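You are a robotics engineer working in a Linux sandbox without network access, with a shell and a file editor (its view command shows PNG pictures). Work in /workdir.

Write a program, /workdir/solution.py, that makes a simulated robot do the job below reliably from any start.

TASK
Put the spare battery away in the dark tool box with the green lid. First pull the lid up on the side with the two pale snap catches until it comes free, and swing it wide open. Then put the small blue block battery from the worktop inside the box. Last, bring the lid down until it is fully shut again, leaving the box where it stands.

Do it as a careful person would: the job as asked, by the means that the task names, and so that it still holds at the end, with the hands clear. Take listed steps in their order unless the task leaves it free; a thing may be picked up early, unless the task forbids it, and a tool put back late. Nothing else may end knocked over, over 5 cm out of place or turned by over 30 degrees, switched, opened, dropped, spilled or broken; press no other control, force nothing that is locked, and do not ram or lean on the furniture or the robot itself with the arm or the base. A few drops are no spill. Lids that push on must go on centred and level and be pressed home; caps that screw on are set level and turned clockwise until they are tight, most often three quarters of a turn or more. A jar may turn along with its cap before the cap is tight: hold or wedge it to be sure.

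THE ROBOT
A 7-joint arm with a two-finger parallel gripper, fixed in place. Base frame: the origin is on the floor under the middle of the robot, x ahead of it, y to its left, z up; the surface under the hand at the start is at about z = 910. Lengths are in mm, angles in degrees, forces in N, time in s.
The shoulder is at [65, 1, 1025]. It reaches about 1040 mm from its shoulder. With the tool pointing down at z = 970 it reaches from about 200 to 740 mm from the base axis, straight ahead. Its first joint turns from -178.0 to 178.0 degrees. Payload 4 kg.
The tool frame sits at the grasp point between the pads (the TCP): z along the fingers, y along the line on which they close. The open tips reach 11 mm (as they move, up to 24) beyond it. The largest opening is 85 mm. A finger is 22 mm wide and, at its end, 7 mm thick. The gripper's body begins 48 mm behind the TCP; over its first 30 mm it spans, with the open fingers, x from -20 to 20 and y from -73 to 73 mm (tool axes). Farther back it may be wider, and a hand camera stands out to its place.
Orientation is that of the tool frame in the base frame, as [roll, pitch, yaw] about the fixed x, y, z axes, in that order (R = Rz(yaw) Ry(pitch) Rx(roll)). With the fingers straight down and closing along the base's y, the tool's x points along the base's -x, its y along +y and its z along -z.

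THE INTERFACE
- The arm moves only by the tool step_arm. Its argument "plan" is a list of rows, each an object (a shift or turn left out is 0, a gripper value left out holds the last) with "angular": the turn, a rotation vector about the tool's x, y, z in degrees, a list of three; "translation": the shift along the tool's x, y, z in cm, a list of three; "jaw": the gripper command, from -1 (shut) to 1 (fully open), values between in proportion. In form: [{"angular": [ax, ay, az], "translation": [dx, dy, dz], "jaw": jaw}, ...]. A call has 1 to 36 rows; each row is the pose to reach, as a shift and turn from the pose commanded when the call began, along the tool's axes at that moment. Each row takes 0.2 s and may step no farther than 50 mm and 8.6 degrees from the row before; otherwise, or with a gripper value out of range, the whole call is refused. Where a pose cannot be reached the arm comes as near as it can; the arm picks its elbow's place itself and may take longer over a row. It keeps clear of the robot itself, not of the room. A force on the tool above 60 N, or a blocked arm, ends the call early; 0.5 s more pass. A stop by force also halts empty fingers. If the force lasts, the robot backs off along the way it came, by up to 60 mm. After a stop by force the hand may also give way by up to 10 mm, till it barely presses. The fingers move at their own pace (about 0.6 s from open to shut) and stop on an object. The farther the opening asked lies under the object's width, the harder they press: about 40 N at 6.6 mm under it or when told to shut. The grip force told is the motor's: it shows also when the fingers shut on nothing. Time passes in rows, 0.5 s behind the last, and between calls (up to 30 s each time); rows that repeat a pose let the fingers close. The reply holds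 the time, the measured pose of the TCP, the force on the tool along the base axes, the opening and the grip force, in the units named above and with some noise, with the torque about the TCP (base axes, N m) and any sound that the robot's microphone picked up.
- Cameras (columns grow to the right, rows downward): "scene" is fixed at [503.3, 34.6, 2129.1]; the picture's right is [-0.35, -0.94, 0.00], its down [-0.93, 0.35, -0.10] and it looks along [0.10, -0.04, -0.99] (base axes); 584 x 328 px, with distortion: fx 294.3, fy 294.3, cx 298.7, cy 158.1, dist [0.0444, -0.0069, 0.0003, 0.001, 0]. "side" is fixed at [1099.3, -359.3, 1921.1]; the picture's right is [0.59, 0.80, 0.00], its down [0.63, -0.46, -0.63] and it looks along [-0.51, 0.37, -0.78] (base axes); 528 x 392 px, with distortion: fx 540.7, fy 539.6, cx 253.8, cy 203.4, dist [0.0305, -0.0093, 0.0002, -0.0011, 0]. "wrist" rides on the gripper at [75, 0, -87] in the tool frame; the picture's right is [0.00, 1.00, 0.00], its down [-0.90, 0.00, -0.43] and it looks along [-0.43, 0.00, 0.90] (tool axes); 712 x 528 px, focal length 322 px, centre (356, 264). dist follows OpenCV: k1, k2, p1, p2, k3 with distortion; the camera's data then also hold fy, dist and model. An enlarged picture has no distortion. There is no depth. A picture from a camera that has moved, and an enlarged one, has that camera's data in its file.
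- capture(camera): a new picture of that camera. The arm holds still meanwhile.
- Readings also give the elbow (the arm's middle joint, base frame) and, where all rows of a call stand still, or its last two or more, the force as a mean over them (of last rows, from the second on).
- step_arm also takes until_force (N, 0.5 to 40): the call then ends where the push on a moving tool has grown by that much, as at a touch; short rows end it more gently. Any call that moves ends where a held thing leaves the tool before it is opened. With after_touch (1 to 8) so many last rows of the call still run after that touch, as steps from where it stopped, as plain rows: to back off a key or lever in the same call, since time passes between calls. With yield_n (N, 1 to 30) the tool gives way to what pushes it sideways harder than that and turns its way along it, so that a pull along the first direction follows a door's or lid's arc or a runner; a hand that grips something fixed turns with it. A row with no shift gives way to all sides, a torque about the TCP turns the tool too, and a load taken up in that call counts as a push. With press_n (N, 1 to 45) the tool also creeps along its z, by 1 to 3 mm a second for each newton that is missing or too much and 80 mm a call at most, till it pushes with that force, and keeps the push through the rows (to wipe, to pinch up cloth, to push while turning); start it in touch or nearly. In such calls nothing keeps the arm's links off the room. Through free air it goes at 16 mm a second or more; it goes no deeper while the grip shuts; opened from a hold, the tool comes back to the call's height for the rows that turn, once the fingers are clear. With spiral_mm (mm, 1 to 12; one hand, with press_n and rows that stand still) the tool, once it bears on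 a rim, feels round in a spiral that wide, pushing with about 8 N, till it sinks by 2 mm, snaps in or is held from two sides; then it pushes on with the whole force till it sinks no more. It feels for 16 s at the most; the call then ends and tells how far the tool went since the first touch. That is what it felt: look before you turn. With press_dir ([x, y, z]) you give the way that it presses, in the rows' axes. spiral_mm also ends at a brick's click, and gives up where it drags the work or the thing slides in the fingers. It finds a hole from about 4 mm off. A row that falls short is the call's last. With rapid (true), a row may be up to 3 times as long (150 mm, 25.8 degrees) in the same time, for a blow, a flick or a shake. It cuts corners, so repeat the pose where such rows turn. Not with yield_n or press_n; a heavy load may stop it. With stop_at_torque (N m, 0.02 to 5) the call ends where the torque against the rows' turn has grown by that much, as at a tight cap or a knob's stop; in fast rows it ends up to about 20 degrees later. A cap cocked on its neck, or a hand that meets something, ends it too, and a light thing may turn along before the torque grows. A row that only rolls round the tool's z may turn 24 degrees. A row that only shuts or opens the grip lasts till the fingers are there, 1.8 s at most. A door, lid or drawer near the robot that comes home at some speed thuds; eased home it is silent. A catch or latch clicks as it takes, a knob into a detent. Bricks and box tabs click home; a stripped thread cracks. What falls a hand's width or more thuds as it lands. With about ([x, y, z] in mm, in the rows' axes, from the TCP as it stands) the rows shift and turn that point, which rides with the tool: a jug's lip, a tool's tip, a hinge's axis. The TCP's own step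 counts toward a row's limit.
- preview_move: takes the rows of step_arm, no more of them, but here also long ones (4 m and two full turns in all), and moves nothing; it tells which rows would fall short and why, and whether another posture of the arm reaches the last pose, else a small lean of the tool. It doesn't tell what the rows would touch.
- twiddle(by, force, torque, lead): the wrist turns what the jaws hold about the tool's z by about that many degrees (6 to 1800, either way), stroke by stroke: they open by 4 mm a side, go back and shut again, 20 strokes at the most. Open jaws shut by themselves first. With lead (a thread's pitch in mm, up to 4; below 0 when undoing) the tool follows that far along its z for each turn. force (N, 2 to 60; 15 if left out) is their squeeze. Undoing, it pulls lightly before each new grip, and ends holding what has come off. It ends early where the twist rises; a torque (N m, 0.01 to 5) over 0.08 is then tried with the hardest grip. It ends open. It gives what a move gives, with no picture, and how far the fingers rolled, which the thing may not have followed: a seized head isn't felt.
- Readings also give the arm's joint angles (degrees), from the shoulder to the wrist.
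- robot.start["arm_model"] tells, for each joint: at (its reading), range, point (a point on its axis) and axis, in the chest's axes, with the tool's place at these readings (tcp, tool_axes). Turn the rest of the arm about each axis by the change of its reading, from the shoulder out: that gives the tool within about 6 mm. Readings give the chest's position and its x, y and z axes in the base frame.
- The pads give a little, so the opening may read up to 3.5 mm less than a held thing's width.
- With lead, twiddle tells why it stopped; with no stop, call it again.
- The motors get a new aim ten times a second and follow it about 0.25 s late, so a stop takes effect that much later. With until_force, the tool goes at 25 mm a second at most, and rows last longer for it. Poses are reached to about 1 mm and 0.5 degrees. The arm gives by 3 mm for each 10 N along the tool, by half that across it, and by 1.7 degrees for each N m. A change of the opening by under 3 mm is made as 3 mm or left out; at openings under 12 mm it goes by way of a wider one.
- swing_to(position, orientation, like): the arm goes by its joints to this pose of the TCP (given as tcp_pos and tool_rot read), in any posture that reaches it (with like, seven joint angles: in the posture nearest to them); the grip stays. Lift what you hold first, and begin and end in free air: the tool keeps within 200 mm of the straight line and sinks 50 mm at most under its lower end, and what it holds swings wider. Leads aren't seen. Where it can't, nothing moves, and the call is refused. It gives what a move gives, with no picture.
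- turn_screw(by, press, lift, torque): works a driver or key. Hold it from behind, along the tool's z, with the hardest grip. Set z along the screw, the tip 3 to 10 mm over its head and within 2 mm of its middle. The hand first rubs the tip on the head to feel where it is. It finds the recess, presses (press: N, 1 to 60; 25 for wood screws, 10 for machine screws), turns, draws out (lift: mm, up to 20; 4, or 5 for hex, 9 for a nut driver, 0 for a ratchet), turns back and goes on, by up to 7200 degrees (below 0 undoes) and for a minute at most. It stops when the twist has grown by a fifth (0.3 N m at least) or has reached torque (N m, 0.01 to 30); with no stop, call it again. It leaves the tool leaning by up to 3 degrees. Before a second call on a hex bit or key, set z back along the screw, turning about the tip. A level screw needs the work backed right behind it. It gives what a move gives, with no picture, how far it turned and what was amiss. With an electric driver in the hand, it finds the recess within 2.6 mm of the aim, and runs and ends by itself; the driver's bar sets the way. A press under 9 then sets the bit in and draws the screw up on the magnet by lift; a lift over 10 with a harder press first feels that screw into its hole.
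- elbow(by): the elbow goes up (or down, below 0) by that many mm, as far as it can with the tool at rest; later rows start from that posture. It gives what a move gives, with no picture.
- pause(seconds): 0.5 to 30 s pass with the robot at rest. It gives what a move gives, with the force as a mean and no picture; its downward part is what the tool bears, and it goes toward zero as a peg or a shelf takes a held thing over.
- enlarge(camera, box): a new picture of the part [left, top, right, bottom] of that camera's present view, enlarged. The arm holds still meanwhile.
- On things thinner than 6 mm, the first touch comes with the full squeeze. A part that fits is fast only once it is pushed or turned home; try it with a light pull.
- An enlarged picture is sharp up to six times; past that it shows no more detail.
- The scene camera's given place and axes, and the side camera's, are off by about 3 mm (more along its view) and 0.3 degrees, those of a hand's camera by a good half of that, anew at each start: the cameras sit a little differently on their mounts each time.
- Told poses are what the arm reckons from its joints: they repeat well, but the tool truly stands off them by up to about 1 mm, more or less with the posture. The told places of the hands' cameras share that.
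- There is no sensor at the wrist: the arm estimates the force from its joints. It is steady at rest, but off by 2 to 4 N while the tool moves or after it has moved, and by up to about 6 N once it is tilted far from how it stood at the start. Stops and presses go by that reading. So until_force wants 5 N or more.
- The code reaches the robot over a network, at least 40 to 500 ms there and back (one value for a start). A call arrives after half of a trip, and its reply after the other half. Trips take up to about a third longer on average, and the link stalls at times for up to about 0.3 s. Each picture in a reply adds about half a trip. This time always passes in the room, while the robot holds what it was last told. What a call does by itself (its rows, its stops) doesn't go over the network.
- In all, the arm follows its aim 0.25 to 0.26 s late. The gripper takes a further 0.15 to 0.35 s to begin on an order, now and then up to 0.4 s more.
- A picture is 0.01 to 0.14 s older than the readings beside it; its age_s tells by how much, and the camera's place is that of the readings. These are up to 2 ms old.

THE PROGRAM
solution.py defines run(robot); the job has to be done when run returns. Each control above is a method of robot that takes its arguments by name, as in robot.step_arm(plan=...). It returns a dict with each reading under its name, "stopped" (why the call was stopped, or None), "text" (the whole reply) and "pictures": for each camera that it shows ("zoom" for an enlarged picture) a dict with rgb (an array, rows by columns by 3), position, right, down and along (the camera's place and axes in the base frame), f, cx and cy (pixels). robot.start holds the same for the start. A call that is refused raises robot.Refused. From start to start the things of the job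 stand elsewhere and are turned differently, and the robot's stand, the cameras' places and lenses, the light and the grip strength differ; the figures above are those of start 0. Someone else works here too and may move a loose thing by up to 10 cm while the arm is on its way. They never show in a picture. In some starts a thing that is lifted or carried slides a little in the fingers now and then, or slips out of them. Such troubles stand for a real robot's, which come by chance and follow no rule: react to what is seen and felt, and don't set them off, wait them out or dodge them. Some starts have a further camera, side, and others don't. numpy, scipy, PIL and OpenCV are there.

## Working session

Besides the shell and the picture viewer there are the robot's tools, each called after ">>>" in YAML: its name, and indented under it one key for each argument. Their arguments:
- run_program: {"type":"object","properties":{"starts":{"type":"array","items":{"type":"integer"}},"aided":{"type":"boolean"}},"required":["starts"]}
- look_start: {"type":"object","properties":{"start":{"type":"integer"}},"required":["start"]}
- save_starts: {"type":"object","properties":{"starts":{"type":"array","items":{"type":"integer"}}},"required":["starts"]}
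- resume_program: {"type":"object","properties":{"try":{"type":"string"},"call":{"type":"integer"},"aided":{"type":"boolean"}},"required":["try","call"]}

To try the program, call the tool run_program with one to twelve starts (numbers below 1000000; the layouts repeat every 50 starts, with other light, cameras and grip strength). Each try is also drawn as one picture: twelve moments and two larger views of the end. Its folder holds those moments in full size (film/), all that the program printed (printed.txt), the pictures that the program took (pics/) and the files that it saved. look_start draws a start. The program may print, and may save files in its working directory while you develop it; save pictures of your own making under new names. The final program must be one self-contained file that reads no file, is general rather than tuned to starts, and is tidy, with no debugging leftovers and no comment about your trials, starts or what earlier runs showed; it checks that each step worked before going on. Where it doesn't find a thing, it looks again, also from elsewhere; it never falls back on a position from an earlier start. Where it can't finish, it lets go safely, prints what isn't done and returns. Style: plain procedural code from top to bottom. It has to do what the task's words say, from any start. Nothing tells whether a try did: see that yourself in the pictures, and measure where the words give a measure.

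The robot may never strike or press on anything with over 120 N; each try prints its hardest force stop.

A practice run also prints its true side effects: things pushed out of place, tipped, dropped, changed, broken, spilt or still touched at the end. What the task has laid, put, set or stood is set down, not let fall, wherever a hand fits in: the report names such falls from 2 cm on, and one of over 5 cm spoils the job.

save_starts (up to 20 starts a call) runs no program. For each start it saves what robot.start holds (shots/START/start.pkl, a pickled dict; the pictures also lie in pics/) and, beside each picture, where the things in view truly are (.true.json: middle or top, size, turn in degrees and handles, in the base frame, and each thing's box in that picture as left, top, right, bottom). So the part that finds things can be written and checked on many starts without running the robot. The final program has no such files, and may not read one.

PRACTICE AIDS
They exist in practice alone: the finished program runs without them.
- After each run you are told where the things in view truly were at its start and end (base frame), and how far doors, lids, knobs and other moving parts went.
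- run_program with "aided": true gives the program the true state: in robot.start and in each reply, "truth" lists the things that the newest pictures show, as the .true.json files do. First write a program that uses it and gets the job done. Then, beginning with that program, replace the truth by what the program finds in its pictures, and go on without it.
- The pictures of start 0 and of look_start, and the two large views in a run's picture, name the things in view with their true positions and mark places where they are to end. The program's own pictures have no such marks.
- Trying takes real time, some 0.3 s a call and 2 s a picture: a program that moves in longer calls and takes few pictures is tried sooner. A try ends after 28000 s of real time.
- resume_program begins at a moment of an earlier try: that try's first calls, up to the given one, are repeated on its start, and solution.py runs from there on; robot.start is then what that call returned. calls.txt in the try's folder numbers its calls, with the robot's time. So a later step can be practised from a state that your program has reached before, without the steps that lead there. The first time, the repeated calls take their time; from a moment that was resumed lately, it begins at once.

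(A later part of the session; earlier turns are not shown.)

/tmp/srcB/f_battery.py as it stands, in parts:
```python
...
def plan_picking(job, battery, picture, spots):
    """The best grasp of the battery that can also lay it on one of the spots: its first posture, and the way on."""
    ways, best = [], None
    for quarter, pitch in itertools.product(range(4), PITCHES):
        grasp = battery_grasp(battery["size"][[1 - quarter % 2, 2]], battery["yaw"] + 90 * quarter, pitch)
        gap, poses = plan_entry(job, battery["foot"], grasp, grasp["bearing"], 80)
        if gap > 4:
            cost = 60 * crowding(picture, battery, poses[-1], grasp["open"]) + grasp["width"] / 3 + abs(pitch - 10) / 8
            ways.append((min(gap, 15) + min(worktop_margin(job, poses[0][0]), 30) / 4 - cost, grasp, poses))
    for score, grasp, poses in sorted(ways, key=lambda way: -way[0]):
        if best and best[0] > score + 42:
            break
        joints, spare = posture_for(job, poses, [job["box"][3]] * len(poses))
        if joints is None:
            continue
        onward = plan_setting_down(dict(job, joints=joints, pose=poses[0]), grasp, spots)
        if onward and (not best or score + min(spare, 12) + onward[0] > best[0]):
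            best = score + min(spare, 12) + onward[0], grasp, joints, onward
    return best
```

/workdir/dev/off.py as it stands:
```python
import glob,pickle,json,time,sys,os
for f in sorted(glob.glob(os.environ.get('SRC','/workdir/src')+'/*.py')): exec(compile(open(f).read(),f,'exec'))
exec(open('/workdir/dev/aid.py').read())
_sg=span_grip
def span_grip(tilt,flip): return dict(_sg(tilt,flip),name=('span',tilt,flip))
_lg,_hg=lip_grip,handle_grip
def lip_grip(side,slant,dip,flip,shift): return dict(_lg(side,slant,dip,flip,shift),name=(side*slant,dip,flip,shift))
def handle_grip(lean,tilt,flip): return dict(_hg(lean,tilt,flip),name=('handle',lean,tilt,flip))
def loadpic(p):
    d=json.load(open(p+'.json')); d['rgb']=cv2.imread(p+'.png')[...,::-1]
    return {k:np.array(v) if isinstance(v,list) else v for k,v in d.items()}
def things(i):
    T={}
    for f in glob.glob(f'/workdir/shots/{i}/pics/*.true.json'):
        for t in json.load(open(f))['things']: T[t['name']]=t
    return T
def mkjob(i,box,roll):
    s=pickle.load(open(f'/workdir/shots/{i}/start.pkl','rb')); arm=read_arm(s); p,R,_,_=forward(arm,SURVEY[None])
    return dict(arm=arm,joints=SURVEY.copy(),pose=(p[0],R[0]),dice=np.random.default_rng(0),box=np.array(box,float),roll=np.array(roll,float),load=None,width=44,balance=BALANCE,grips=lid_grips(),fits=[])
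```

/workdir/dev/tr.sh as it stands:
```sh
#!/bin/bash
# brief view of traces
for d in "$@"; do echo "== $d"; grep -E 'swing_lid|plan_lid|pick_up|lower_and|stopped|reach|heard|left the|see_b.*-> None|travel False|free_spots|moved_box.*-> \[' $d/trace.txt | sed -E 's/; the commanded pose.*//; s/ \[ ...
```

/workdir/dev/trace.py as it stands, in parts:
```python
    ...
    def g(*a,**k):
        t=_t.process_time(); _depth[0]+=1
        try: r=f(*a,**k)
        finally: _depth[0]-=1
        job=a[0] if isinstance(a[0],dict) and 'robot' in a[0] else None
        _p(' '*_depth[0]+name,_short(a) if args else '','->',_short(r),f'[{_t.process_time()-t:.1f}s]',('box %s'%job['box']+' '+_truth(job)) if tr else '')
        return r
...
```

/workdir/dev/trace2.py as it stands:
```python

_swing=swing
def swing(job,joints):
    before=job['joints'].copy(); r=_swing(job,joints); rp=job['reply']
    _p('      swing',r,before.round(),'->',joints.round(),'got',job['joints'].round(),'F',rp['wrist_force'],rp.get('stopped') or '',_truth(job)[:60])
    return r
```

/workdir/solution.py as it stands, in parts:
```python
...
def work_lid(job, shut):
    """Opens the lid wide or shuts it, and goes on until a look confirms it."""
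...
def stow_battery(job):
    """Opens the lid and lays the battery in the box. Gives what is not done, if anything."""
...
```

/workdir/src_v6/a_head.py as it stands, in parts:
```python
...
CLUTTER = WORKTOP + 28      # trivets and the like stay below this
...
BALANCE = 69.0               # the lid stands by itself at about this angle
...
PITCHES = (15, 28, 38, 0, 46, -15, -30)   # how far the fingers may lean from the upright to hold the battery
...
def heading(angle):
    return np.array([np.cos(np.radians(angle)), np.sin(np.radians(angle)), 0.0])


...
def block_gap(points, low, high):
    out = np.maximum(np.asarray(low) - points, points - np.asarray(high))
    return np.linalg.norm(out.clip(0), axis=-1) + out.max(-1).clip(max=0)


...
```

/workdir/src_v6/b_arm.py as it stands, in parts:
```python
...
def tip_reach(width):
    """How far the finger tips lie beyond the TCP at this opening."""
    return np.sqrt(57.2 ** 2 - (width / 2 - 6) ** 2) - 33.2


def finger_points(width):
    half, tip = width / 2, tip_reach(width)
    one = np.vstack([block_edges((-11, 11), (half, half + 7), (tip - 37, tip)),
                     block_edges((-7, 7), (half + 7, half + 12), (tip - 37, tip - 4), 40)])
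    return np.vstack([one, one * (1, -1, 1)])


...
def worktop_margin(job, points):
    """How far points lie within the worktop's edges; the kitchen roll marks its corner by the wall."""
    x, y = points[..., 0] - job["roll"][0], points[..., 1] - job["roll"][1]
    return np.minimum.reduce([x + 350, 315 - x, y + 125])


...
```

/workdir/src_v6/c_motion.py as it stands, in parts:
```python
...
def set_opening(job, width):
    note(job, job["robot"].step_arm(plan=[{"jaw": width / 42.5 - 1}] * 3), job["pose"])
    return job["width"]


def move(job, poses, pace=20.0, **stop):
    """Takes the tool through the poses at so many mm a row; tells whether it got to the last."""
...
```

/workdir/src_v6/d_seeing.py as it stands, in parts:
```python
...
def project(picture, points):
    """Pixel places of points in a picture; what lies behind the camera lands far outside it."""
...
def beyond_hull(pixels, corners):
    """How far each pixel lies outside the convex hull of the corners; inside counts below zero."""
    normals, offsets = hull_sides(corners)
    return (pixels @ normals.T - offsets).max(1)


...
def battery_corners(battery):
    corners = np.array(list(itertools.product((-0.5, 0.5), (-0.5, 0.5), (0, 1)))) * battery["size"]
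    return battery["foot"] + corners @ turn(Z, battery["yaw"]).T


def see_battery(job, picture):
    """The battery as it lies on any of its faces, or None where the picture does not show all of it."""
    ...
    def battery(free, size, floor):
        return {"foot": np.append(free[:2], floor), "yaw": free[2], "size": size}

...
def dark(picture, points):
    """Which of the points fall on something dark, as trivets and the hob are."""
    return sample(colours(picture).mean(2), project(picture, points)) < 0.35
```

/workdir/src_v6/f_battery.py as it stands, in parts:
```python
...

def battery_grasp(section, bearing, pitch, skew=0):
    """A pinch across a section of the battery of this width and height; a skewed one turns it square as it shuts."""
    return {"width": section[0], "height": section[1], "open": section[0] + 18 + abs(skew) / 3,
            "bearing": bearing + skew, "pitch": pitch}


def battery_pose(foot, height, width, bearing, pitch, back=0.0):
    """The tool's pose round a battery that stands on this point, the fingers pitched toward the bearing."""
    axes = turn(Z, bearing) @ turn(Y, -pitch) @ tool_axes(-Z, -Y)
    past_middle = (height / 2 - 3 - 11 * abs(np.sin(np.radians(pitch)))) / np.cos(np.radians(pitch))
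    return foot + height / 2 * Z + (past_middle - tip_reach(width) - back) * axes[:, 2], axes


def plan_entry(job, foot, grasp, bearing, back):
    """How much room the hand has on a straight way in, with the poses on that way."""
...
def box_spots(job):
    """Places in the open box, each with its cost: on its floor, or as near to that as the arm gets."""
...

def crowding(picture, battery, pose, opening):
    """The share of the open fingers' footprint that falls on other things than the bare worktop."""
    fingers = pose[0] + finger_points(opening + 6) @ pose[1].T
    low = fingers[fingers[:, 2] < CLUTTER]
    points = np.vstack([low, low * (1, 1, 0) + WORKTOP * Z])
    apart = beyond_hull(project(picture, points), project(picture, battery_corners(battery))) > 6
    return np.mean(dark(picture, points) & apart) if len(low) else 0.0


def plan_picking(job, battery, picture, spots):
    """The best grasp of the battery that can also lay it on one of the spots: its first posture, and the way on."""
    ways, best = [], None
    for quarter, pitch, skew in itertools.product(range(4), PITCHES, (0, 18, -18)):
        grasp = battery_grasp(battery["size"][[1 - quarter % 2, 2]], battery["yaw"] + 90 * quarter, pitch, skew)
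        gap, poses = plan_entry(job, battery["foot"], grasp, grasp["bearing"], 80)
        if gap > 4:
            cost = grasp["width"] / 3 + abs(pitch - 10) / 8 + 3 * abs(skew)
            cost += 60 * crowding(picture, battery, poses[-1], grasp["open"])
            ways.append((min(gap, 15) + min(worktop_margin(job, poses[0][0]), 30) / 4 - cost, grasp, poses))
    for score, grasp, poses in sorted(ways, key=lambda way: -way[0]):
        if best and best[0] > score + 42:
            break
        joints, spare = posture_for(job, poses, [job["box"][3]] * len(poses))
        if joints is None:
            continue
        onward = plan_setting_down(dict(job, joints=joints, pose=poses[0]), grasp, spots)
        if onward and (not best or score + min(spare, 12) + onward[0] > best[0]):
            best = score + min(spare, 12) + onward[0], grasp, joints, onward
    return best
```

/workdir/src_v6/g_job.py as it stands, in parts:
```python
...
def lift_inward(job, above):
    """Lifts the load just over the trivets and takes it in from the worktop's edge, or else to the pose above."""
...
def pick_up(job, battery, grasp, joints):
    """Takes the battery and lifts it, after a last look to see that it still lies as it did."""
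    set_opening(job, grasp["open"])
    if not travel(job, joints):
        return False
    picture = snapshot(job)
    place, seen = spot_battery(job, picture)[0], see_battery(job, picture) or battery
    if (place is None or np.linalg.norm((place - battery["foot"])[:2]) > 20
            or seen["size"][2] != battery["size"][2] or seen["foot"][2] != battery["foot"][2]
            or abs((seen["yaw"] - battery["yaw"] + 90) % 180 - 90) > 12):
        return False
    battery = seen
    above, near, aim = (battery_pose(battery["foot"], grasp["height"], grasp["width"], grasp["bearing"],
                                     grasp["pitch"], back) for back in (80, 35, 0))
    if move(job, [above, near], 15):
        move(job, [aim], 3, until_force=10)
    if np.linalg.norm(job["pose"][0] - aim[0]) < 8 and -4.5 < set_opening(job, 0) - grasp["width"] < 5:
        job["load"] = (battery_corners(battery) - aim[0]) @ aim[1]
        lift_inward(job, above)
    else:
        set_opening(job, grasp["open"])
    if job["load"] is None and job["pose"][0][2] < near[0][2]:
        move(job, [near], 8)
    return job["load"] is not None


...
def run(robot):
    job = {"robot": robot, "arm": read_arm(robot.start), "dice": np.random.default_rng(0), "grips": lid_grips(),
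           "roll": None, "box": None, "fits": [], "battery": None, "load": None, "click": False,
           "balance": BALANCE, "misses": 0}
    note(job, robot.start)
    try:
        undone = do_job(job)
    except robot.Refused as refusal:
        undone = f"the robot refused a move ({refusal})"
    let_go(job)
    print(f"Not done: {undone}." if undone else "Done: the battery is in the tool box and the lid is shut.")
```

```bash
cd /workdir && W=190 bash dev/tr.sh runs/067_start446; grep -n 'plan_picking' runs/067_start446/trace.txt | cut -c1-330
```

```text
== runs/067_start446
 plan (-40, 0, -1, -6) 103) 
 swing_lid -> True box [635.2 -96.7 177.8 103. ] TRUE lid 105 box [635, -100] -2
pick_up -> False [[569, 350, 918], -60, 0]
pick_up -> False [[569, 350, 918], -60, 0]
pick_up -> True [[572, 352, 963], -60, 0]
 . t 217.7 [630.5, -86.9, 950.9] w 25.9 F [-1.2, 1.3, 0.2] touch r12
lower_and_release -> True [[632, -86, 922], -137, 0]
 plan (-40, 0, 1, -6) -0.7) 
 . t 261.7 [623.8, -229.2, 1040.5] w 7.9 F [-4.5, 4.7, 3.6] heard: click
 swing_lid -> True box [634.3 -98.3 178.1 0. ] TRUE lid -0 box [636, -100] -2
37:plan_picking ( {foot=[498.  295.5 910. ] yaw=116.1 size=[45.5 26.  17. ]} <pic> <arr>) -> (58.8 {width=26.0 height=17.0 open=44.0 bearing=116.1 pitch=15} [ 19.8  31.4  -4.5  71.6 -12.9  78.1  95.3] (33.6 [635.7 -84.7 914. ] <7> [-19.4  28.2   0.   63.5 -13.4  81.4  63.4])) [1.8s] 
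76:plan_picking ( {foot=[497.9 295.  910. ] yaw=116.1 size=[45.5 26.  17. ]} <pic> <arr>) -> (58.8 {width=26.0 height=17.0 open=44.0 bearing=116.1 pitch=15} [ 22.3  31.1   0.1  71.8 -15.3  78.5  97.1] (33.6 [634.9 -82.6 914. ] <7> [-18.   28.    2.1  63.8 -14.5  81.5  64.3])) [2.0s] 
91:plan_picking ( {foot=[569.1 353.7 910. ] yaw=120.4 size=[45.5 17.  26. ]} <pic> <arr>) -> (60.2 {width=17.0 height=26.0 open=35.0 bearing=120.4 pitch=15} [ 24.5  46.8  -1.4  42.9 -13.9  91.6  94.8] (32.0 [634.9 -82.6 914. ] <7> [-12.   28.1  12.9  63.9 -19.9  82.7  67.7])) [2.2s] 
105:plan_picking ( {foot=[569.7 354.6 910. ] yaw=120.1 size=[45.5 26.  17. ]} <pic> <arr>) -> (57.3 {width=26.0 height=17.0 open=44.0 bearing=120.1 pitch=15} [ 25.1  46.8   0.5  42.9 -15.3  91.7  95.1] (32.1 [634.9 -82.6 914. ] <7> [-15.4  27.9   7.   63.9 -16.9  82.   65.9])) [2.1s] 
```

```bash
cd /workdir && ls dev; cat dev/aid.py; grep -l resume dev/* 2>/dev/null; sed -n 1,5p runs/066_start446/calls.txt; python3 - <<'E'
import pickle
L=pickle.load(open('dev/lay50.pkl','rb')); print(type(L), L[46] if not isinstance(L,dict) else L.get(46))
o=pickle.load(open('runs/067_start446/out.pkl','rb')); print(o[10]['box'],o[10]['roll'])
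E
sed -n 85,135p runs/067_start446/trace.txt | cut -c1-220
```

```text
a.png
aid.py
avg.py
b.png
bat.py
bc.pkl
bc.py
bt.py
bundle.py
bundle2.py
c1.txt
c2.txt
cal.py
catchrows.pkl
cg.py
cov.py
cover.py
cs.py
cv2x.py
cv3.py
data.py
e1.py
e2.py
e3.py
e4.py
e5.py
e6.py
e7.py
e8.py
e9.py
f1.py
fake.py
feas.py
final.sh
forces.py
g1.py
g2.py
gr.py
grid.py
kin.py
l50.py
lay40.pkl
lay50.pkl
layouts.pkl
lib.py
lipviews.png
lk.py
lk2.py
lk3.py
m_scene0.png
m_scene1.png
m_side0.png
mb.py
mk.sh
mkt.sh
mont.py
ns.py
off.py
offs.py
ov.py
p9.png
p9.py
plan0.py
probe.py
probe2.py
ptest.py
q1.py
q10.py
q11.py
q12.py
q13.py
q2.py
q3.py
q4.py
q5.py
q6.py
q7.py
q8.py
q9.py
rect.py
rt.py
rt2.py
s1.py
shape.py
show.py
span.py
summ.py
sw.py
sw2.py
sw3.py
sw4.py
sw5.py
t.png
t2.png
top.py
tr.sh
trace.py
trace2.py
vb.py
vis.py
why.py
why2.py
wire.py
x8.sh
x9.sh
ROLLS={(784, -90): (680, -460), (780, -86): (780, -460), (680, -106): (680, -410), (585, -70): (780, -410), (500, -240): (730, -460), (751, -143): (730, -460), (796, -158): (730, -510), (824, -146): (730, -460), (659, -225): (780, -460), (668, -155): (680, -460), (491, -167): (730, -460), (752, -150): (730, -410), (529, -40): (730, -410), (707, -200): (730, -510), (548, -117): (680, -460), (862, -151): (780, -460), (757, -95): (680, -410), (741, -114): (730, -410), (824, -171): (730, -460), (642, 23): (680, -410), (682, -122): (730, -460), (788, -61): (730, -460), (725, -208): (730, -460), (811, -94): (780, -410), (604, -221): (730, -510), (766, -160): (780, -460), (667, -150): (680, -410), (772, -107): (780, -510), (557, -175): (680, -460), (599, -173): (730, -460)}
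import pickle
np.set_printoptions(precision=1,suppress=True,linewidth=200)
LOG=[]
def tbox(things):
    th={t['name']:t for t in things}
    H=np.array(th['tool box lid']['handles'][0]); piv=np.array(th['tool box lid']['pivot']); ax=np.array(th['tool box lid']['axis'])
    c=np.array(th['tool box']['centre']); n=c-piv
    if abs(th['tool box lid']['now'])<1: n=H-piv
    yaw=np.degrees(np.arctan2(n[1],n[0]))-90
    return np.array([*c[:2],yaw,th['tool box lid']['now']])
def truth(job,tag=''):
    r=job['robot'].capture(camera='scene'); th={t['name']:t for t in r['truth']}
    rp=job['reply']
    print(tag,'lid',th.get('tool box lid',{}).get('now'),[th.get('tool box',{}).get(k) for k in ('centre','yaw','tilt')],'w',rp['width'],rp['gripper_force'],'F',rp['wrist_force'],'T',rp['ft_torque'],rp['stopped'] if 'stopped' in rp else '')
    return r['truth']
def new_job(robot):
    job=dict(robot=robot,arm=read_arm(robot.start),dice=np.random.default_rng(0),box=None,roll=None,load=None,click=False,balance=BALANCE,grips=lid_grips())
    note(job,robot.start); return job
def aid(job):
    T=job['robot'].start['truth']; th={t['name']:t for t in T}
    job['box']=tbox(T); job['roll']=np.array(ROLLS[min(ROLLS,key=lambda k:np.hypot(*(job['box'][:2]-k)))],float)
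def rec(job,pic,tag):
    r=job['robot'].capture(camera='scene')
    LOG.append(dict(tag=tag,pic=pic,truth=r['truth'],pose=job['pose'],roll=job['roll'])); pickle.dump(LOG,open('out.pkl','wb'))
def lift(job):
    p,R=job['pose']
    return move(job,[(p+60*Z,turn(Y,-8)@R),(p+170*Z,turn(Y,-35)@R)],30)
def lid_corners(box,angle):
    o,A=lid_frame(box,angle)
    return o+np.array(list(itertools.product((-200,200),(-104,104),(RIM,LID_TOP))))@A.T
1 2.1 s step_arm
2 4.4 s swing_to
3 6.8 s swing_to
4 9.2 s swing_to
5 11.6 s swing_to
<class 'dict'> (array([ 635.        , -101.        , -182.15094313,   -0.        ]), array([ 770., -458.]), array([497., 292., 918.]), -64.0)
[634.36260875 -97.59946609 178.08208538 104.45711883] [ 776. -454.]
      swing True [ 23.  33.  -2.  77. -15.  71.  97.] -> [29. 24.  7. 73. -9. 81. 72.] got [28. 24.  6. 73. -8. 81. 71.] F [-0.5, 0.7, -0.8]  TRUE lid 105.0 box [635.0, -100.0, 971.0] -2.0 bat [[569.0, 
 travel True 1 calls [ 499.9  234.  1063.3] [29. 24.  7. 73. -9. 81. 72.]
 picture 13 wrist
 see_battery ( <pic>) -> {foot=[569.1 353.7 910. ] yaw=120.4 size=[45.5 17.  26. ]} [0.1s] 
find_battery  -> ({foot=[569.1 353.7 910. ] yaw=120.4 size=[45.5 17.  26. ]} <pic>) [0.3s] box [634.4 -97.6 178.1 104.5] TRUE lid 105.0 box [635.0, -100.0, 971.0] -2.0 bat [[569.0, 350.0, 918.0], -60.0, 0]
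box_spots () -> <arr> [0.8s] 
plan_picking ( {foot=[569.1 353.7 910. ] yaw=120.4 size=[45.5 17.  26. ]} <pic> <arr>) -> (60.2 {width=17.0 height=26.0 open=35.0 bearing=120.4 pitch=15} [ 24.5  46.8  -1.4  42.9 -13.9  91.6  94.8] (32.0 [634.9 -82.6 914
      swing True [28. 24.  6. 73. -8. 81. 71.] -> [ 26.  35.   2.  58. -11.  86.  83.] got [ 26.  35.   2.  58. -11.  86.  83.] F [-0.1, 1.6, 0.2]  TRUE lid 105.0 box [635.0, -100.0, 971.0] -2.0 bat [[569.0, 
      swing True [ 26.  35.   2.  58. -11.  86.  83.] -> [ 24.  47.  -1.  43. -14.  92.  95.] got [ 24.  47.  -3.  42. -13.  92.  94.] F [-0.4, -0.4, -0.3]  TRUE lid 105.0 box [635.0, -100.0, 971.0] -2.0 bat [[569.0, 
 travel True 2 calls [ 581.7  332.2 1016.3] [ 24.  47.  -1.  43. -14.  92.  95.]
 picture 14 wrist
 see_battery ( <pic>) -> {foot=[569.4 354.9 910. ] yaw=120.2 size=[45.5 26.  17. ]} [0.1s] 
pick_up  -> False [0.2s] box [634.4 -97.6 178.1 104.5] TRUE lid 105.0 box [635.0, -100.0, 971.0] -2.0 bat [[569.0, 350.0, 918.0], -60.0, 0]
 picture 15 scene
      swing True [ 24.  47.  -3.  42. -13.  92.  94.] -> [24. 44.  1. 40. -9. 96. 87.] got [24. 44.  1. 40. -8. 96. 87.] F [-0.5, 2.4, 0.8]  TRUE lid 105.0 box [635.0, -100.0, 971.0] -2.0 bat [[569.0, 
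 travel True 1 calls [ 599.9  282.4 1057.3] [24. 44.  1. 40. -9. 96. 87.]
 picture 16 wrist
 see_battery ( <pic>) -> {foot=[569.7 354.6 910. ] yaw=120.1 size=[45.5 26.  17. ]} [0.1s] 
find_battery  -> ({foot=[569.7 354.6 910. ] yaw=120.1 size=[45.5 26.  17. ]} <pic>) [0.3s] box [634.4 -97.6 178.1 104.5] TRUE lid 105.0 box [635.0, -100.0, 971.0] -2.0 bat [[569.0, 350.0, 918.0], -60.0, 0]
box_spots () -> <arr> [0.8s] 
plan_picking ( {foot=[569.7 354.6 910. ] yaw=120.1 size=[45.5 26.  17. ]} <pic> <arr>) -> (57.3 {width=26.0 height=17.0 open=44.0 bearing=120.1 pitch=15} [ 25.1  46.8   0.5  42.9 -15.3  91.7  95.1] (32.1 [634.9 -82.6 914
      swing True [24. 44.  1. 40. -8. 96. 87.] -> [ 25.  47.   0.  43. -15.  92.  95.] got [ 24.  47.  -2.  43. -14.  92.  94.] F [0.0, 0.6, 0.6]  TRUE lid 105.0 box [635.0, -100.0, 971.0] -2.0 bat [[569.0, 
 travel True 1 calls [ 582.7  332.  1015.9] [ 25.  47.   0.  43. -15.  92.  95.]
 picture 17 wrist
 see_battery ( <pic>) -> {foot=[569.4 354.9 910. ] yaw=119.7 size=[45.5 26.  17. ]} [0.1s] 
    . t 191.8 [572.6, 350.7, 938.8] w 25.9 F [-0.7, 2.2, -0.8]  
    . t 193.9 [572.0, 349.9, 983.2] w 25.9 F [-0.3, 2.0, 0.2]  
pick_up  -> True [0.2s] box [634.4 -97.6 178.1 104.5] TRUE lid 105.0 box [635.0, -100.0, 971.0] -2.0 bat [[572.0, 352.0, 963.0], -60.0, 0]
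   . t 200.4 [636.5, 301.3, 1139.8] w 25.9 F [-1.5, 2.7, -1.6]  
      swing True [ 26.  47.  -3.  49. -13.  85.  94.] -> [ 17.  34.  -7.  49. -12.  78.  92.] got [ 17.  34.  -8.  49. -11.  78.  92.] F [-1.5, 2.7, -1.6]  TRUE lid 105.0 box [635.0, -100.0, 971.0] -2.0 bat [[644.0, 
   . t 202.4 [625.0, 180.2, 1249.2] w 25.9 F [0.5, 3.0, -2.1]  
      swing True [ 17.  34.  -8.  49. -11.  78.  92.] -> [11. 23. -5. 46. -4. 85. 85.] got [11. 23. -6. 45. -4. 85. 84.] F [0.5, 3.0, -2.1]  TRUE lid 105.0 box [635.0, -100.0, 971.0] -2.0 bat [[636.0, 
   . t 205.0 [572.9, 62.3, 1350.1] w 25.9 F [-1.6, 1.8, -2.6]  
      swing True [11. 23. -6. 45. -4. 85. 84.] -> [ 6. 13. -3. 43.  3. 93. 77.] got [ 7. 13. -1. 43.  2. 93. 77.] F [-1.6, 1.8, -2.6]  TRUE lid 105.0 box [635.0, -100.0, 971.0] -2.0 bat [[586.0, 
   . t 206.7 [586.2, -20.9, 1247.9] w 25.9 F [0.6, 2.5, -0.1]  
      swing True [ 7. 13. -1. 43.  2. 93. 77.] -> [-1. 19.  0. 49.  2. 93. 70.] got [ 1. 18.  3. 50.  1. 93. 71.] F [0.6, 2.5, -0.1]  TRUE lid 105.0 box [635.0, -100.0, 971.0] -2.0 bat [[593.0, 
   . t 208.4 [565.2, -100.8, 1151.9] w 25.9 F [-0.7, 0.6, -1.5]  
      swing True [ 1. 18.  3. 50.  1. 93. 71.] -> [-8. 25.  4. 56.  1. 94. 63.] got [-8. 25.  4. 56.  0. 94. 63.] F [-0.7, 0.6, -1.5]  TRUE lid 105.0 box [635.0, -100.0, 971.0] -2.0 bat [[565.0, 
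   . t 211.2 [603.2, -112.4, 1087.1] w 25.9 F [-0.7, 1.3, -2.0]  
      swing True [-8. 25.  4. 56.  0. 94. 63.] -> [-18.  28.   2.  64. -14.  82.  64.] got [-18.  28.   2.  64. -15.  82.  64.] F [-0.7, 1.3, -2.0]  TRUE lid 105.0 box [635.0, -100.0, 971.0] -2.0 bat [[605.0, 
travel True 6 calls [ 602.6 -112.8 1087.6] [-18.  28.   2.  64. -14.  82.  64.]
    . t 214.4 [626.5, -90.2, 963.4] w 25.9 F [0.0, 2.4, 0.6]  
    . t 217.7 [630.5, -86.9, 950.9] w 25.9 F [-1.2, 1.3, 0.2] stopped in row 12: the force on the tool changed by as much as was asked; the commanded pose now lies on the row's line, as far along as the tool got stopped 
lower_and_release  -> True [0.0s] box [634.4 -97.6 178.1 104.5] TRUE lid 105.0 box [635.0, -100.0, 971.0] -2.0 bat [[632.0, -86.0, 922.0], -137.0, 0]
 picture 18 scene
      swing True [-19.  28.   1.  64. -14.  81.  64.] -> [-16.  30.   1.  62.  -6.  83.  71.] got [-16.  31.   1.  62.  -6.  84.  71.] F [-1.8, 1.4, 0.6]  TRUE lid 105.0 box [635.0, -100.0, 971.0] -2.0 bat [[632.0, 
 travel True 1 calls [ 594.2 -128.7 1064.5] [-16.  30.   1.  62.  -6.  83.  71.]
 picture 19 wrist
 see_battery ( <pic>) -> {foot=[635.5 -82.9 914. ] yaw=43.1 size=[45.5 26.  17. ]} [0.1s] 
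find_battery  -> ({foot=[635.5 -82.9 914. ] yaw=43.1 size=[45.5 26.  17. ]} <pic>) [0.3s] box [634.4 -97.6 178.1 104.5] TRUE lid 105.0 box [635.0, -100.0, 971.0] -2.0 bat [[632.0, -86.0, 922.0], -137.0, 0]
  plan_swing ( 104.5 -0.7) -> (20.0 (-40, 0, 1, -6) [-19.9  29.4 -80.9  61.6  69.1  90.3 142.6]) [0.2s] 
```

>>> save_starts:
  starts: [446]

```text
shots/446: start.pkl, pics/000_scene.true.json, pics/000_wrist.true.json, pics/000_side.true.json
```

```bash
cd /workdir && cat > dev/mkres.py <<'E'
"""usage: mkres.py start 'box' 'roll' ; builds a traced solution that begins at stow_battery"""
import sys,glob,pickle,numpy as np
s=pickle.load(open(f'/workdir/shots/{sys.argv[1]}/start.pkl','rb'))
keep={k:s[k] for k in ('arm_model','chest axes','chest position')}
src=''.join(open(f).read() for f in sorted(glob.glob('/workdir/src/*.py')))+open('/workdir/dev/trace.py').read()+open('/workdir/dev/trace2.py').read()
src+=f'''
_ra=read_arm
def read_arm(start): return _ra({keep!r})
def do_job(job):
    job['box']=np.array({sys.argv[2]},float); job['roll']=np.array({sys.argv[3]},float); job['fits']=[job['box'].copy()]
    job['dice']=np.random.default_rng({sys.argv[4] if len(sys.argv)>4 else 0})
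    undone=stow_battery(job)
    if undone: return undone
    return None if work_lid(job, shut=True) else "lid not shut"
'''
open('/workdir/solution.py','w').write(src)
E
sleep 5; python3 dev/mkres.py 446 '[634.4,-97.6,178.1,104.5]' '[776,-454]' && python3 -c "import ast;ast.parse(open('solution.py').read())"
```

```text
(no output)
```

>>> resume_program:
  try: "runs/066_start446"
  call: 106
  aided: true

```text
start 446: the program ran to its end; ended at 677 s after 317 calls; force stops 0; side effects: none; picture: runs/069_start446/film.png
truly, at the start (base frame, mm): tool box lid middle [635.0, -102.0, 1077.0], turned to -0.0 degrees (shut 0.0, open 105.0); new battery middle [497.0, 292.0, 918.0], turned -64.0 degrees; tool box middle [635.0, -101.0, 971.0], turned -2.0 degrees
truly, at the end (base frame, mm): tool box lid middle [636.0, -101.0, 1077.0], turned to -0.0 degrees (shut 0.0, open 105.0); new battery middle [635.0, -112.0, 922.0], turned -47.0 degrees; tool box middle [636.0, -100.0, 971.0], turned -2.0 degrees
truly, parts that move: tool box lid turns from 0 (shut) to 105 (open) degrees: -0 at the start, -0 to 105 on the way, -0 at the end; cutlery drawer slides from 0 (shut) to 430 (open) mm: 0 at the start, 0 to 0 on the way, 0 at the end; utensil drawer slides from 0 (shut) to 430 (open) mm: 0 at the start, 0 to 0 on the way, 0 at the end; plate drawer slides from 0 (shut) to 430 (open) mm: 0 at the start, 0 to 0 on the way, 0 at the end; microwave door turns from 0 (shut) to 95 (open) degrees: 0 at the start, 0 to 0 on the way, 0 at the end
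Done: the battery is in the tool box and the lid is shut.
```

```bash
cd /workdir && grep -E 'plan_picking|pick_up|stopped|\. t|free_spots|swing_lid' runs/069_start446/trace.txt | sed -E 's/; the commanded pose.*//; s/box \[.* bat//; s/<pic> <arr>//' | cut -c1-200 | head -70
```

```text
plan_picking ( {foot=[603.3 323.4 910. ] yaw=146.8 size=[45.5 26.  17. ]} ) -> (58.2 {width=26.0 height=17.0 open=44.0 bearing=146.8 pitch=0} [ 29.2  49.5  -5.2  35.7   4.   94.9 114.6] (33.6 [574.4 -
    . t 241.7 [601.5, 324.0, 948.1] w 44.5 F [-1.7, 0.3, 2.0] stopped in row 12: the force on the tool changed by as much as was asked
pick_up  -> False [0.2s]  [[602.0, 321.0, 918.0], -33.0, 0]
plan_picking ( {foot=[602.8 323.7 910. ] yaw=147.0 size=[45.5 26.  17. ]} ) -> (57.7 {width=26.0 height=17.0 open=44.0 bearing=147.0 pitch=0} [ 30.5  49.2  -0.6  35.9   0.5  94.8 116.1] (33.2 [589.4 -
    . t 269.7 [601.7, 324.6, 948.2] w 44.5 F [0.3, -0.5, 0.0] stopped in row 12: the force on the tool changed by as much as was asked
pick_up  -> False [0.2s]  [[602.0, 321.0, 918.0], -33.0, 0]
plan_picking ( {foot=[602.7 323.8 910. ] yaw=147.3 size=[45.5 26.  17. ]} ) -> (57.4 {width=26.0 height=17.0 open=44.0 bearing=147.3 pitch=0} [ 29.8  49.3  -3.1  35.9   2.3  94.8 115.7] (32.8 [589.4 -
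    . t 294.9 [601.5, 325.3, 948.0] w 44.5 F [-1.5, 0.3, 1.5] stopped in row 12: the force on the tool changed by as much as was asked
pick_up  -> False [0.2s]  [[602.0, 321.0, 918.0], -33.0, 0]
plan_picking ( {foot=[603.2 323.6 910. ] yaw=146.8 size=[45.5 26.  17. ]} ) -> (58.2 {width=26.0 height=17.0 open=44.0 bearing=146.8 pitch=0} [ 27.   50.  -12.9  35.5   9.9  95.2 112.3] (33.6 [589.4 -
    . t 324.8 [601.7, 325.2, 948.1] w 44.5 F [-0.9, 2.0, 0.1] stopped in row 12: the force on the tool changed by as much as was asked
pick_up  -> False [0.2s]  [[602.0, 321.0, 918.0], -33.0, 0]
plan_picking ( {foot=[603.2 322.8 910. ] yaw=146.8 size=[45.5 26.  17. ]} ) -> (58.1 {width=26.0 height=17.0 open=44.0 bearing=146.8 pitch=0} [ 28.1  49.6  -8.6  35.8   6.6  94.9 113.6] (33.6 [589.4 -
    . t 357.5 [601.7, 324.6, 947.8] w 44.5 F [0.7, 1.0, 0.0] stopped in row 12: the force on the tool changed by as much as was asked
pick_up  -> False [0.2s]  [[602.0, 321.0, 918.0], -33.0, 0]
plan_picking ( {foot=[602.8 324.  910. ] yaw=147.2 size=[45.5 26.  17. ]} ) -> (57.5 {width=26.0 height=17.0 open=44.0 bearing=147.2 pitch=0} [ 29.9  49.4  -3.   35.8   2.3  94.9 115.6] (32.9 [589.4 -
    . t 383.0 [601.5, 324.4, 948.0] w 44.5 F [-0.6, 0.8, 1.2] stopped in row 12: the force on the tool changed by as much as was asked
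pick_up  -> False [0.1s]  [[602.0, 321.0, 918.0], -33.0, 0]
plan_picking ( {foot=[603.4 323.3 910. ] yaw=146.5 size=[45.5 26.  17. ]} ) -> (57.5 {width=26.0 height=17.0 open=44.0 bearing=146.5 pitch=0} [ 31.1  49.3   1.6  35.9  -1.2  94.9 116.4] (32.9 [589.4 -
    . t 412.9 [601.5, 324.1, 947.9] w 44.5 F [-0.8, -0.4, 1.1] stopped in row 12: the force on the tool changed by as much as was asked
pick_up  -> False [0.2s]  [[602.0, 321.0, 918.0], -33.0, 0]
plan_picking ( {foot=[603.1 323.9 910. ] yaw=146.9 size=[45.5 26.  17. ]} ) -> (57.5 {width=26.0 height=17.0 open=44.0 bearing=146.9 pitch=0} [ 30.1  49.4  -2.1  35.8   1.6  94.9 115.6] (32.9 [574.4 -
    . t 438.2 [601.9, 325.1, 947.9] w 44.5 F [0.5, 1.2, 1.2] stopped in row 12: the force on the tool changed by as much as was asked
pick_up  -> False [0.2s]  [[602.0, 321.0, 918.0], -33.0, 0]
plan_picking ( {foot=[603.1 323.6 910. ] yaw=146.7 size=[45.5 26.  17. ]} ) -> (57.4 {width=26.0 height=17.0 open=44.0 bearing=146.7 pitch=0} [ 32.5  49.2   6.3  36.1  -4.7  94.9 117.9] (32.9 [589.4 -
    . t 468.5 [602.0, 325.0, 948.0] w 44.5 F [0.0, 1.0, 0.2] stopped in row 12: the force on the tool changed by as much as was asked
pick_up  -> False [0.2s]  [[602.0, 321.0, 918.0], -33.0, 0]
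plan_picking ( {foot=[602.7 324.  910. ] yaw=147.2 size=[45.5 26.  17. ]} ) -> (57.7 {width=26.0 height=17.0 open=44.0 bearing=147.2 pitch=0} [ 31.1  49.2   1.4  36.   -1.   94.8 116.8] (33.1 [574.4 -
    . t 493.5 [601.8, 324.8, 948.3] w 44.5 F [-0.3, -0.4, 0.5] stopped in row 12: the force on the tool changed by as much as was asked
pick_up  -> False [0.1s]  [[602.0, 321.0, 918.0], -33.0, 0]
plan_picking ( {foot=[603.  323.7 910. ] yaw=147.2 size=[45.5 26.  17. ]} ) -> (57.8 {width=26.0 height=17.0 open=44.0 bearing=147.2 pitch=0} [ 31.4  49.2   2.5  36.   -1.9  94.9 117.3] (33.2 [574.4 -
    . t 522.5 [601.6, 324.5, 948.1] w 44.5 F [-0.1, 0.8, 3.2] stopped in row 12: the force on the tool changed by as much as was asked
pick_up  -> False [0.2s]  [[602.0, 321.0, 918.0], -33.0, 0]
plan_picking ( {foot=[602.4 324.  910. ] yaw=-33.3 size=[45.5 26.  17. ]} ) -> (59.9 {width=26.0 height=17.0 open=44.0 bearing=-33.3 pitch=15} [ 39.6  41.7  -1.   52.7  15.2  81.5 -75.3] (34.6 [ 633.9
    . t 556.0 [597.2, 324.0, 938.5] w 25.9 F [-2.1, 0.1, 0.9]  
    . t 558.1 [596.6, 324.0, 982.3] w 25.9 F [-0.4, 0.2, -0.5]  
pick_up  -> True [0.2s]  [[602.0, 321.0, 963.0], -33.0, 0]
   . t 564.0 [704.0, 322.4, 1127.1] w 25.9 F [-1.0, 0.9, -0.4]  
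   . t 566.6 [750.2, 192.3, 1235.9] w 25.9 F [-1.0, 2.1, -0.3]  
   . t 568.4 [749.2, 52.7, 1353.0] w 25.9 F [-2.0, 1.4, -1.4]  
   . t 571.4 [684.3, -72.7, 1163.3] w 25.9 F [-0.7, 1.5, 0.3]  
   . t 573.4 [603.8, -80.5, 1088.6] w 25.9 F [-0.1, 1.3, -1.6]  
    . t 576.7 [626.3, -104.4, 963.8] w 25.9 F [-1.5, 0.5, -0.1]  
    . t 580.5 [630.3, -108.2, 946.4] w 25.9 F [-0.8, 0.7, 0.5] stopped in row 15: the force on the tool changed by as much as was asked
     . t 620.0 [635.0, 72.9, 1260.2] w 7.9 F [-1.4, 2.9, 0.5]  
     . t 622.0 [634.0, 53.0, 1265.0] w 7.9 F [-3.6, 3.5, -0.6]  
     . t 629.1 [623.6, -228.5, 1056.2] w 7.9 F [-5.7, 2.8, -2.2]  
     . t 631.5 [623.7, -229.2, 1040.4] w 7.9 F [-4.8, 1.9, 4.1]  heard: click
 swing_lid  -> True [2.3s]  [[635.0, -112.0, 922.0], -47.0, 0]
```

```bash
cd /workdir && cat > dev/fp.py <<'E'
exec(open('/workdir/dev/off.py').read())
L=pickle.load(open('runs/069_start446/out.pkl','rb'))
ims=[]
for i in (1,2,4):
    e=L[i]; pic=e['pic']; im=np.ascontiguousarray(np.asarray(pic['rgb'])[...,::-1]); k=4
    job=dict(box=e['box'],roll=e['roll']); b=see_battery(job,pic)
    big=cv2.resize(im,None,fx=k,fy=k,interpolation=cv2.INTER_CUBIC)
    pose=battery_pose(b['foot'],17,26,146.8,0,10)
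    f=pose[0]+finger_points(44)@pose[1].T
    low=f[f[:,2]<f[:,2].min()+6]
    print(f[:,2].min())
    for p in (project(pic,low)+.5)*k: cv2.circle(big,tuple(int(v) for v in p),4,(0,0,255),-1)
    c=((project(pic,b['foot'])+.5)*k).astype(int)
    big=cv2.copyMakeBorder(big,400,400,400,400,cv2.BORDER_CONSTANT)
    ims.append(cv2.resize(big[c[1]:c[1]+800,c[0]:c[0]+800],(500,500)))
cv2.imwrite('/tmp/fp.png',np.hstack(ims))
E
python3 dev/fp.py
```

```text
924.8533983954114
924.8533983954114
924.8533983954114
```

View /tmp/fp.png

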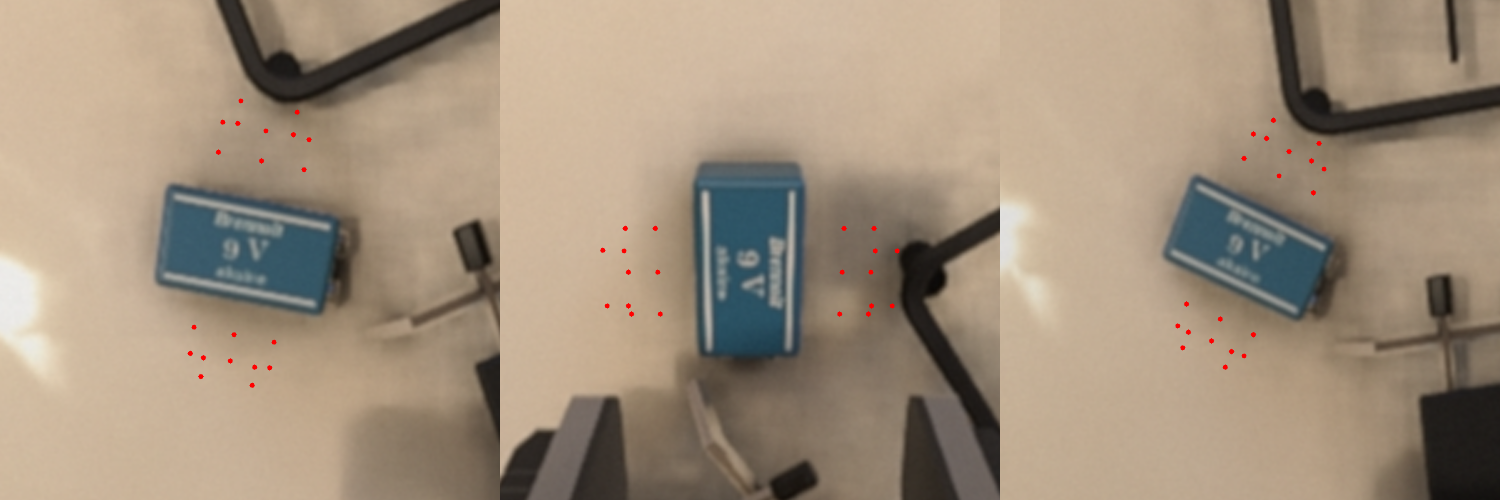

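```bash
cd /workdir && python3 - <<'E'
import re
p='src/f_battery.py'; s=open(p).read()
old=s[s.index('def battery_grasp('):s.index('def battery_pose(')]
new='''def battery_grasp(section, bearing, pitch, skew=0, play=18, slide=0):
    """A pinch across a section of the battery of this width and height, slid so far along it from its middle.

    The open fingers have this much play; skewed ones turn the battery square as they shut.
    """
    return {"width": section[0], "height": section[1], "open": section[0] + play + abs(skew) / 3,
            "bearing": bearing + skew, "pitch": pitch, "shift": slide * heading(bearing),
            "cost": section[0] / 3 + abs(pitch - 10) / 8 + 3 * abs(skew) + (18 - play) / 2 + abs(slide) / 4}


'''
s=s.replace(old,new)
old=s[s.index('def crowding('):s.index('    for score, grasp, poses in sorted(ways')]
new='''def crowding(picture, battery, pose, opening):
    """The share of the room that the open fingers need which falls on other things than the bare worktop."""
    one = np.mgrid[-15:16:3, 0:18:2, -24:1:8].reshape(3, -1).T + (0, opening / 2, tip_reach(opening))
    fingers = pose[0] + np.vstack([one, one * (1, -1, 1)]) @ pose[1].T
    low = fingers[fingers[:, 2] < CLUTTER]
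    apart = beyond_hull(project(picture, low), project(picture, battery_corners(battery))) > 8
    return np.mean(dark(picture, low) & apart) if len(low) else 0.0


def blocking(job, pose, opening):
    """How much of the places where the finger tips were stopped before lies in the way of the open fingers."""
    places = [np.abs((tips - pose[0]) @ pose[1][:, :2]) for tips in job["stops"]]
    return sum(np.mean(block_gap(tips, (0, opening / 2), (11, opening / 2 + 12)) < 1.5) for tips in places)


def rate_grasps(job, battery, picture, grasps):
    """Those of the grasps for which the hand has room, the best first, each with its score and its way in."""
    ways = []
    for grasp in grasps:
        gap, poses = plan_entry(job, battery["foot"] + grasp["shift"], grasp, grasp["bearing"], 80)
        if gap > 4:
            risk = (40 * np.sqrt(crowding(picture, battery, poses[-1], grasp["open"]))
                    + 20 * blocking(job, poses[-1], grasp["open"]))
            room = min(gap, 15) + min(worktop_margin(job, poses[0][0]), 30) / 4
            ways.append((room - risk - grasp["cost"], grasp, poses))
    return sorted(ways, key=lambda way: -way[0])


def plan_picking(job, battery, picture, spots):
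    """The best grasp of the battery that can also lay it on one of the spots: its first posture, and the way on."""
    ways, best = [], None
    for quarter, pitch, skew in itertools.product(range(4), PITCHES, (0, 18, -18)):
        length, *section = battery["size"][[quarter % 2, 1 - quarter % 2, 2]]
        alike = [battery_grasp(section, battery["yaw"] + 90 * quarter, pitch, skew, play, slide)
                 for play, slide in itertools.product((18, 11), (0, length / 4, -length / 4))]
        ways += rate_grasps(job, battery, picture, alike)[:1]
'''
s=s.replace(old,new); open(p,'w').write(s)

p='src/g_job.py'; s=open(p).read()
old=s[s.index('    battery = seen\n'):s.index('    if job["load"] is None and job["pose"][0][2] < near')]
new='''    above, near, aim = (battery_pose(seen["foot"] + grasp["shift"], grasp["height"], grasp["width"],
                                     grasp["bearing"], grasp["pitch"], back) for back in (80, 35, 0))
    if move(job, [above, near], 15):
        move(job, [aim], 3, until_force=10)
    if np.linalg.norm(job["pose"][0] - aim[0]) > 8:
        fingers = finger_points(grasp["open"])
        job["stops"].append(job["pose"][0] + fingers[fingers[:, 2] > fingers[:, 2].max() - 5] @ aim[1].T)
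    elif -4.5 < set_opening(job, 0) - grasp["width"] < 5:
        job["load"] = (battery_corners(seen) - aim[0]) @ aim[1]
        lift_inward(job, above)
    else:
        set_opening(job, grasp["open"])
'''
s=s.replace(old,new)
s=s.replace('''           "balance": BALANCE, "misses": 0}''','''           "balance": BALANCE, "misses": 0, "stops": []}''')
open(p,'w').write(s)
s=open('dev/off.py').read().replace("fits=[])","fits=[],stops=[],misses=0)"); open('dev/off.py','w').write(s)
E
cat > dev/pk.py <<'E'
exec(open('/workdir/dev/off.py').read())
L=pickle.load(open('runs/069_start446/out.pkl','rb'))
for i in (1,4,7):
    e=L[i]; pic=e['pic']; job=mkjob(446,e['box'],e['roll']); b=see_battery(job,pic)
    spots=box_spots(job)
    for n in range(6 if i==1 else 1):
        t=time.process_time(); r=plan_picking(job,b,pic,spots); g=r[1]
        pose=battery_pose(b['foot']+g['shift'],g['height'],g['width'],g['bearing'],g['pitch'])
        print(i,n,round(r[0],1),{k:np.round(v,1) for k,v in g.items()},round(crowding(pic,b,pose,g['open']),3),round(time.process_time()-t,1))
        f=finger_points(g['open']); job['stops'].append(pose[0]+10*Z+f[f[:,2]>f[:,2].max()-5]@pose[1].T)
E
python3 dev/pk.py
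```

```text
1 0 56.4 {'width': np.float64(26.0), 'height': np.float64(17.0), 'open': np.float64(37.0), 'bearing': np.float64(326.8), 'pitch': np.int64(15), 'shift': array([ 0., -0.,  0.]), 'cost': np.float64(12.8)} 0.0 9.2
1 1 54.0 {'width': np.float64(45.5), 'height': np.float64(17.0), 'open': np.float64(63.5), 'bearing': np.float64(416.8), 'pitch': np.int64(15), 'shift': array([0., 0., 0.]), 'cost': np.float64(15.8)} 0.0 9.2
1 2 46.5 {'width': np.float64(26.0), 'height': np.float64(17.0), 'open': np.float64(44.0), 'bearing': np.float64(326.8), 'pitch': np.int64(15), 'shift': array([-9.5,  6.2, -0. ]), 'cost': np.float64(12.1)} 0.013 8.4
1 3 40.2 {'width': np.float64(45.5), 'height': np.float64(17.0), 'open': np.float64(63.5), 'bearing': np.float64(416.8), 'pitch': np.int64(15), 'shift': array([-3.6, -5.4, -0. ]), 'cost': np.float64(17.4)} 0.0 8.5
1 4 36.3 {'width': np.float64(26.0), 'height': np.float64(17.0), 'open': np.float64(44.0), 'bearing': np.float64(146.8), 'pitch': np.int64(0), 'shift': array([ 9.5, -6.2, -0. ]), 'cost': np.float64(12.8)} 0.025 8.3
1 5 33.5 {'width': np.float64(26.0), 'height': np.float64(17.0), 'open': np.float64(37.0), 'bearing': np.float64(326.8), 'pitch': np.int64(15), 'shift': array([-9.5,  6.2, -0. ]), 'cost': np.float64(15.6)} 0.0 8.2
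4 0 56.4 {'width': np.float64(26.0), 'height': np.float64(17.0), 'open': np.float64(37.0), 'bearing': np.float64(327.0), 'pitch': np.int64(15), 'shift': array([ 0., -0.,  0.]), 'cost': np.float64(12.8)} 0.0 8.3
7 0 56.4 {'width': np.float64(26.0), 'height': np.float64(17.0), 'open': np.float64(37.0), 'bearing': np.float64(327.3), 'pitch': np.int64(15), 'shift': array([ 0., -0.,  0.]), 'cost': np.float64(12.8)} 0.0 8.1
```

```bash
cd /workdir && python3 - <<'E'
p='src/f_battery.py'; s=open(p).read()
old=s[s.index('    for quarter, pitch, skew in itertools.product(range(4), PITCHES, (0, 18, -18)):'):s.index('    for score, grasp, poses in sorted(ways')]
new='''    for quarter, pitch in itertools.product(range(4), PITCHES):
        length, *section = battery["size"][[quarter % 2, 1 - quarter % 2, 2]]
        bearing = battery["yaw"] + 90 * quarter
        square = [battery_grasp(section, bearing, pitch, 0, play, slide)
                  for play, slide in itertools.product((18, 11), (0, length / 4, -length / 4))]
        skewed = [battery_grasp(section, bearing, pitch, skew) for skew in (18, -18)]
        ways += rate_grasps(job, battery, picture, square)[:1] + rate_grasps(job, battery, picture, skewed)
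'''
s=s.replace(old,new); open(p,'w').write(s)
E
python3 dev/pk.py | sed -E 's/np\.(float|int)64//g' | cut -c1-170; python3 dev/mkres.py 446 '[634.4,-97.6,178.1,104.5]' '[776,-454]'
```

```text
1 0 56.4 {'width': (26.0), 'height': (17.0), 'open': (37.0), 'bearing': (326.8), 'pitch': (15), 'shift': array([ 0., -0.,  0.]), 'cost': (12.8)} 0.0 4.1
1 1 54.0 {'width': (45.5), 'height': (17.0), 'open': (63.5), 'bearing': (416.8), 'pitch': (15), 'shift': array([0., 0., 0.]), 'cost': (15.8)} 0.0 4.1
1 2 46.5 {'width': (26.0), 'height': (17.0), 'open': (44.0), 'bearing': (326.8), 'pitch': (15), 'shift': array([-9.5,  6.2, -0. ]), 'cost': (12.1)} 0.013 4.2
1 3 40.2 {'width': (45.5), 'height': (17.0), 'open': (63.5), 'bearing': (416.8), 'pitch': (15), 'shift': array([-3.6, -5.4, -0. ]), 'cost': (17.4)} 0.0 4.2
1 4 36.3 {'width': (26.0), 'height': (17.0), 'open': (44.0), 'bearing': (146.8), 'pitch': (0), 'shift': array([ 9.5, -6.2, -0. ]), 'cost': (12.8)} 0.025 4.3
1 5 33.5 {'width': (26.0), 'height': (17.0), 'open': (37.0), 'bearing': (326.8), 'pitch': (15), 'shift': array([-9.5,  6.2, -0. ]), 'cost': (15.6)} 0.0 4.2
4 0 56.4 {'width': (26.0), 'height': (17.0), 'open': (37.0), 'bearing': (327.0), 'pitch': (15), 'shift': array([ 0., -0.,  0.]), 'cost': (12.8)} 0.0 4.1
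7 0 56.4 {'width': (26.0), 'height': (17.0), 'open': (37.0), 'bearing': (327.3), 'pitch': (15), 'shift': array([ 0., -0.,  0.]), 'cost': (12.8)} 0.0 4.2
```

>>> resume_program:
  try: "runs/066_start446"
  call: 106

```text
start 446: the program ran to its end; ended at 346 s after 62 calls; force stops 0; side effects: none; picture: runs/070_start446/film.png
truly, at the start (base frame, mm): tool box lid middle [635.0, -102.0, 1077.0], turned to -0.0 degrees (shut 0.0, open 105.0); new battery middle [497.0, 292.0, 918.0], turned -64.0 degrees; tool box middle [635.0, -101.0, 971.0], turned -2.0 degrees
truly, at the end (base frame, mm): tool box lid middle [635.0, -101.0, 1077.0], turned to -0.0 degrees (shut 0.0, open 105.0); tool box middle [635.0, -100.0, 971.0], turned -2.0 degrees
truly, parts that move: tool box lid turns from 0 (shut) to 105 (open) degrees: -0 at the start, -0 to 105 on the way, -0 at the end
Done: the battery is in the tool box and the lid is shut.
```

```bash
cd /workdir && grep -E 'plan_picking|pick_up|stopped|lower_and|find_battery' runs/070_start446/trace.txt | sed -E 's/; the commanded pose.*//; s/box \[.*//; s/<pic> <arr>//' | cut -c1-220
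python3 dev/mkres.py 446 '[634.4,-97.6,178.1,104.5]' '[776,-454]'; cat >> solution.py <<'E'
def crowding(*a): return 0.0
PITCHES=(0,)
E
```

```text
find_battery  -> ({foot=[603.3 323.5 910. ] yaw=146.5 size=[45.5 26.  17. ]} <pic>) [0.3s] 
plan_picking ( {foot=[603.3 323.5 910. ] yaw=146.5 size=[45.5 26.  17. ]} ) -> (56.3 {width=26.0 height=17.0 open=37.0 bearing=326.5 pitch=15 shift=[ 0. -0.  0.] cost=12.8} [ 39.6  41.8  -0.6  52.5  15.   81.6 -75.2] (34
pick_up  -> True [0.2s] 
    . t 271.3 [630.6, -108.2, 944.4] w 25.9 F [0.0, 0.3, 1.6] stopped in row 15: the force on the tool changed by as much as was asked
lower_and_release  -> True [0.0s] 
find_battery  -> ({foot=[ 634.3 -110.4  914. ] yaw=133.4 size=[45.5 26.  17. ]} <pic>) [0.2s] 
```

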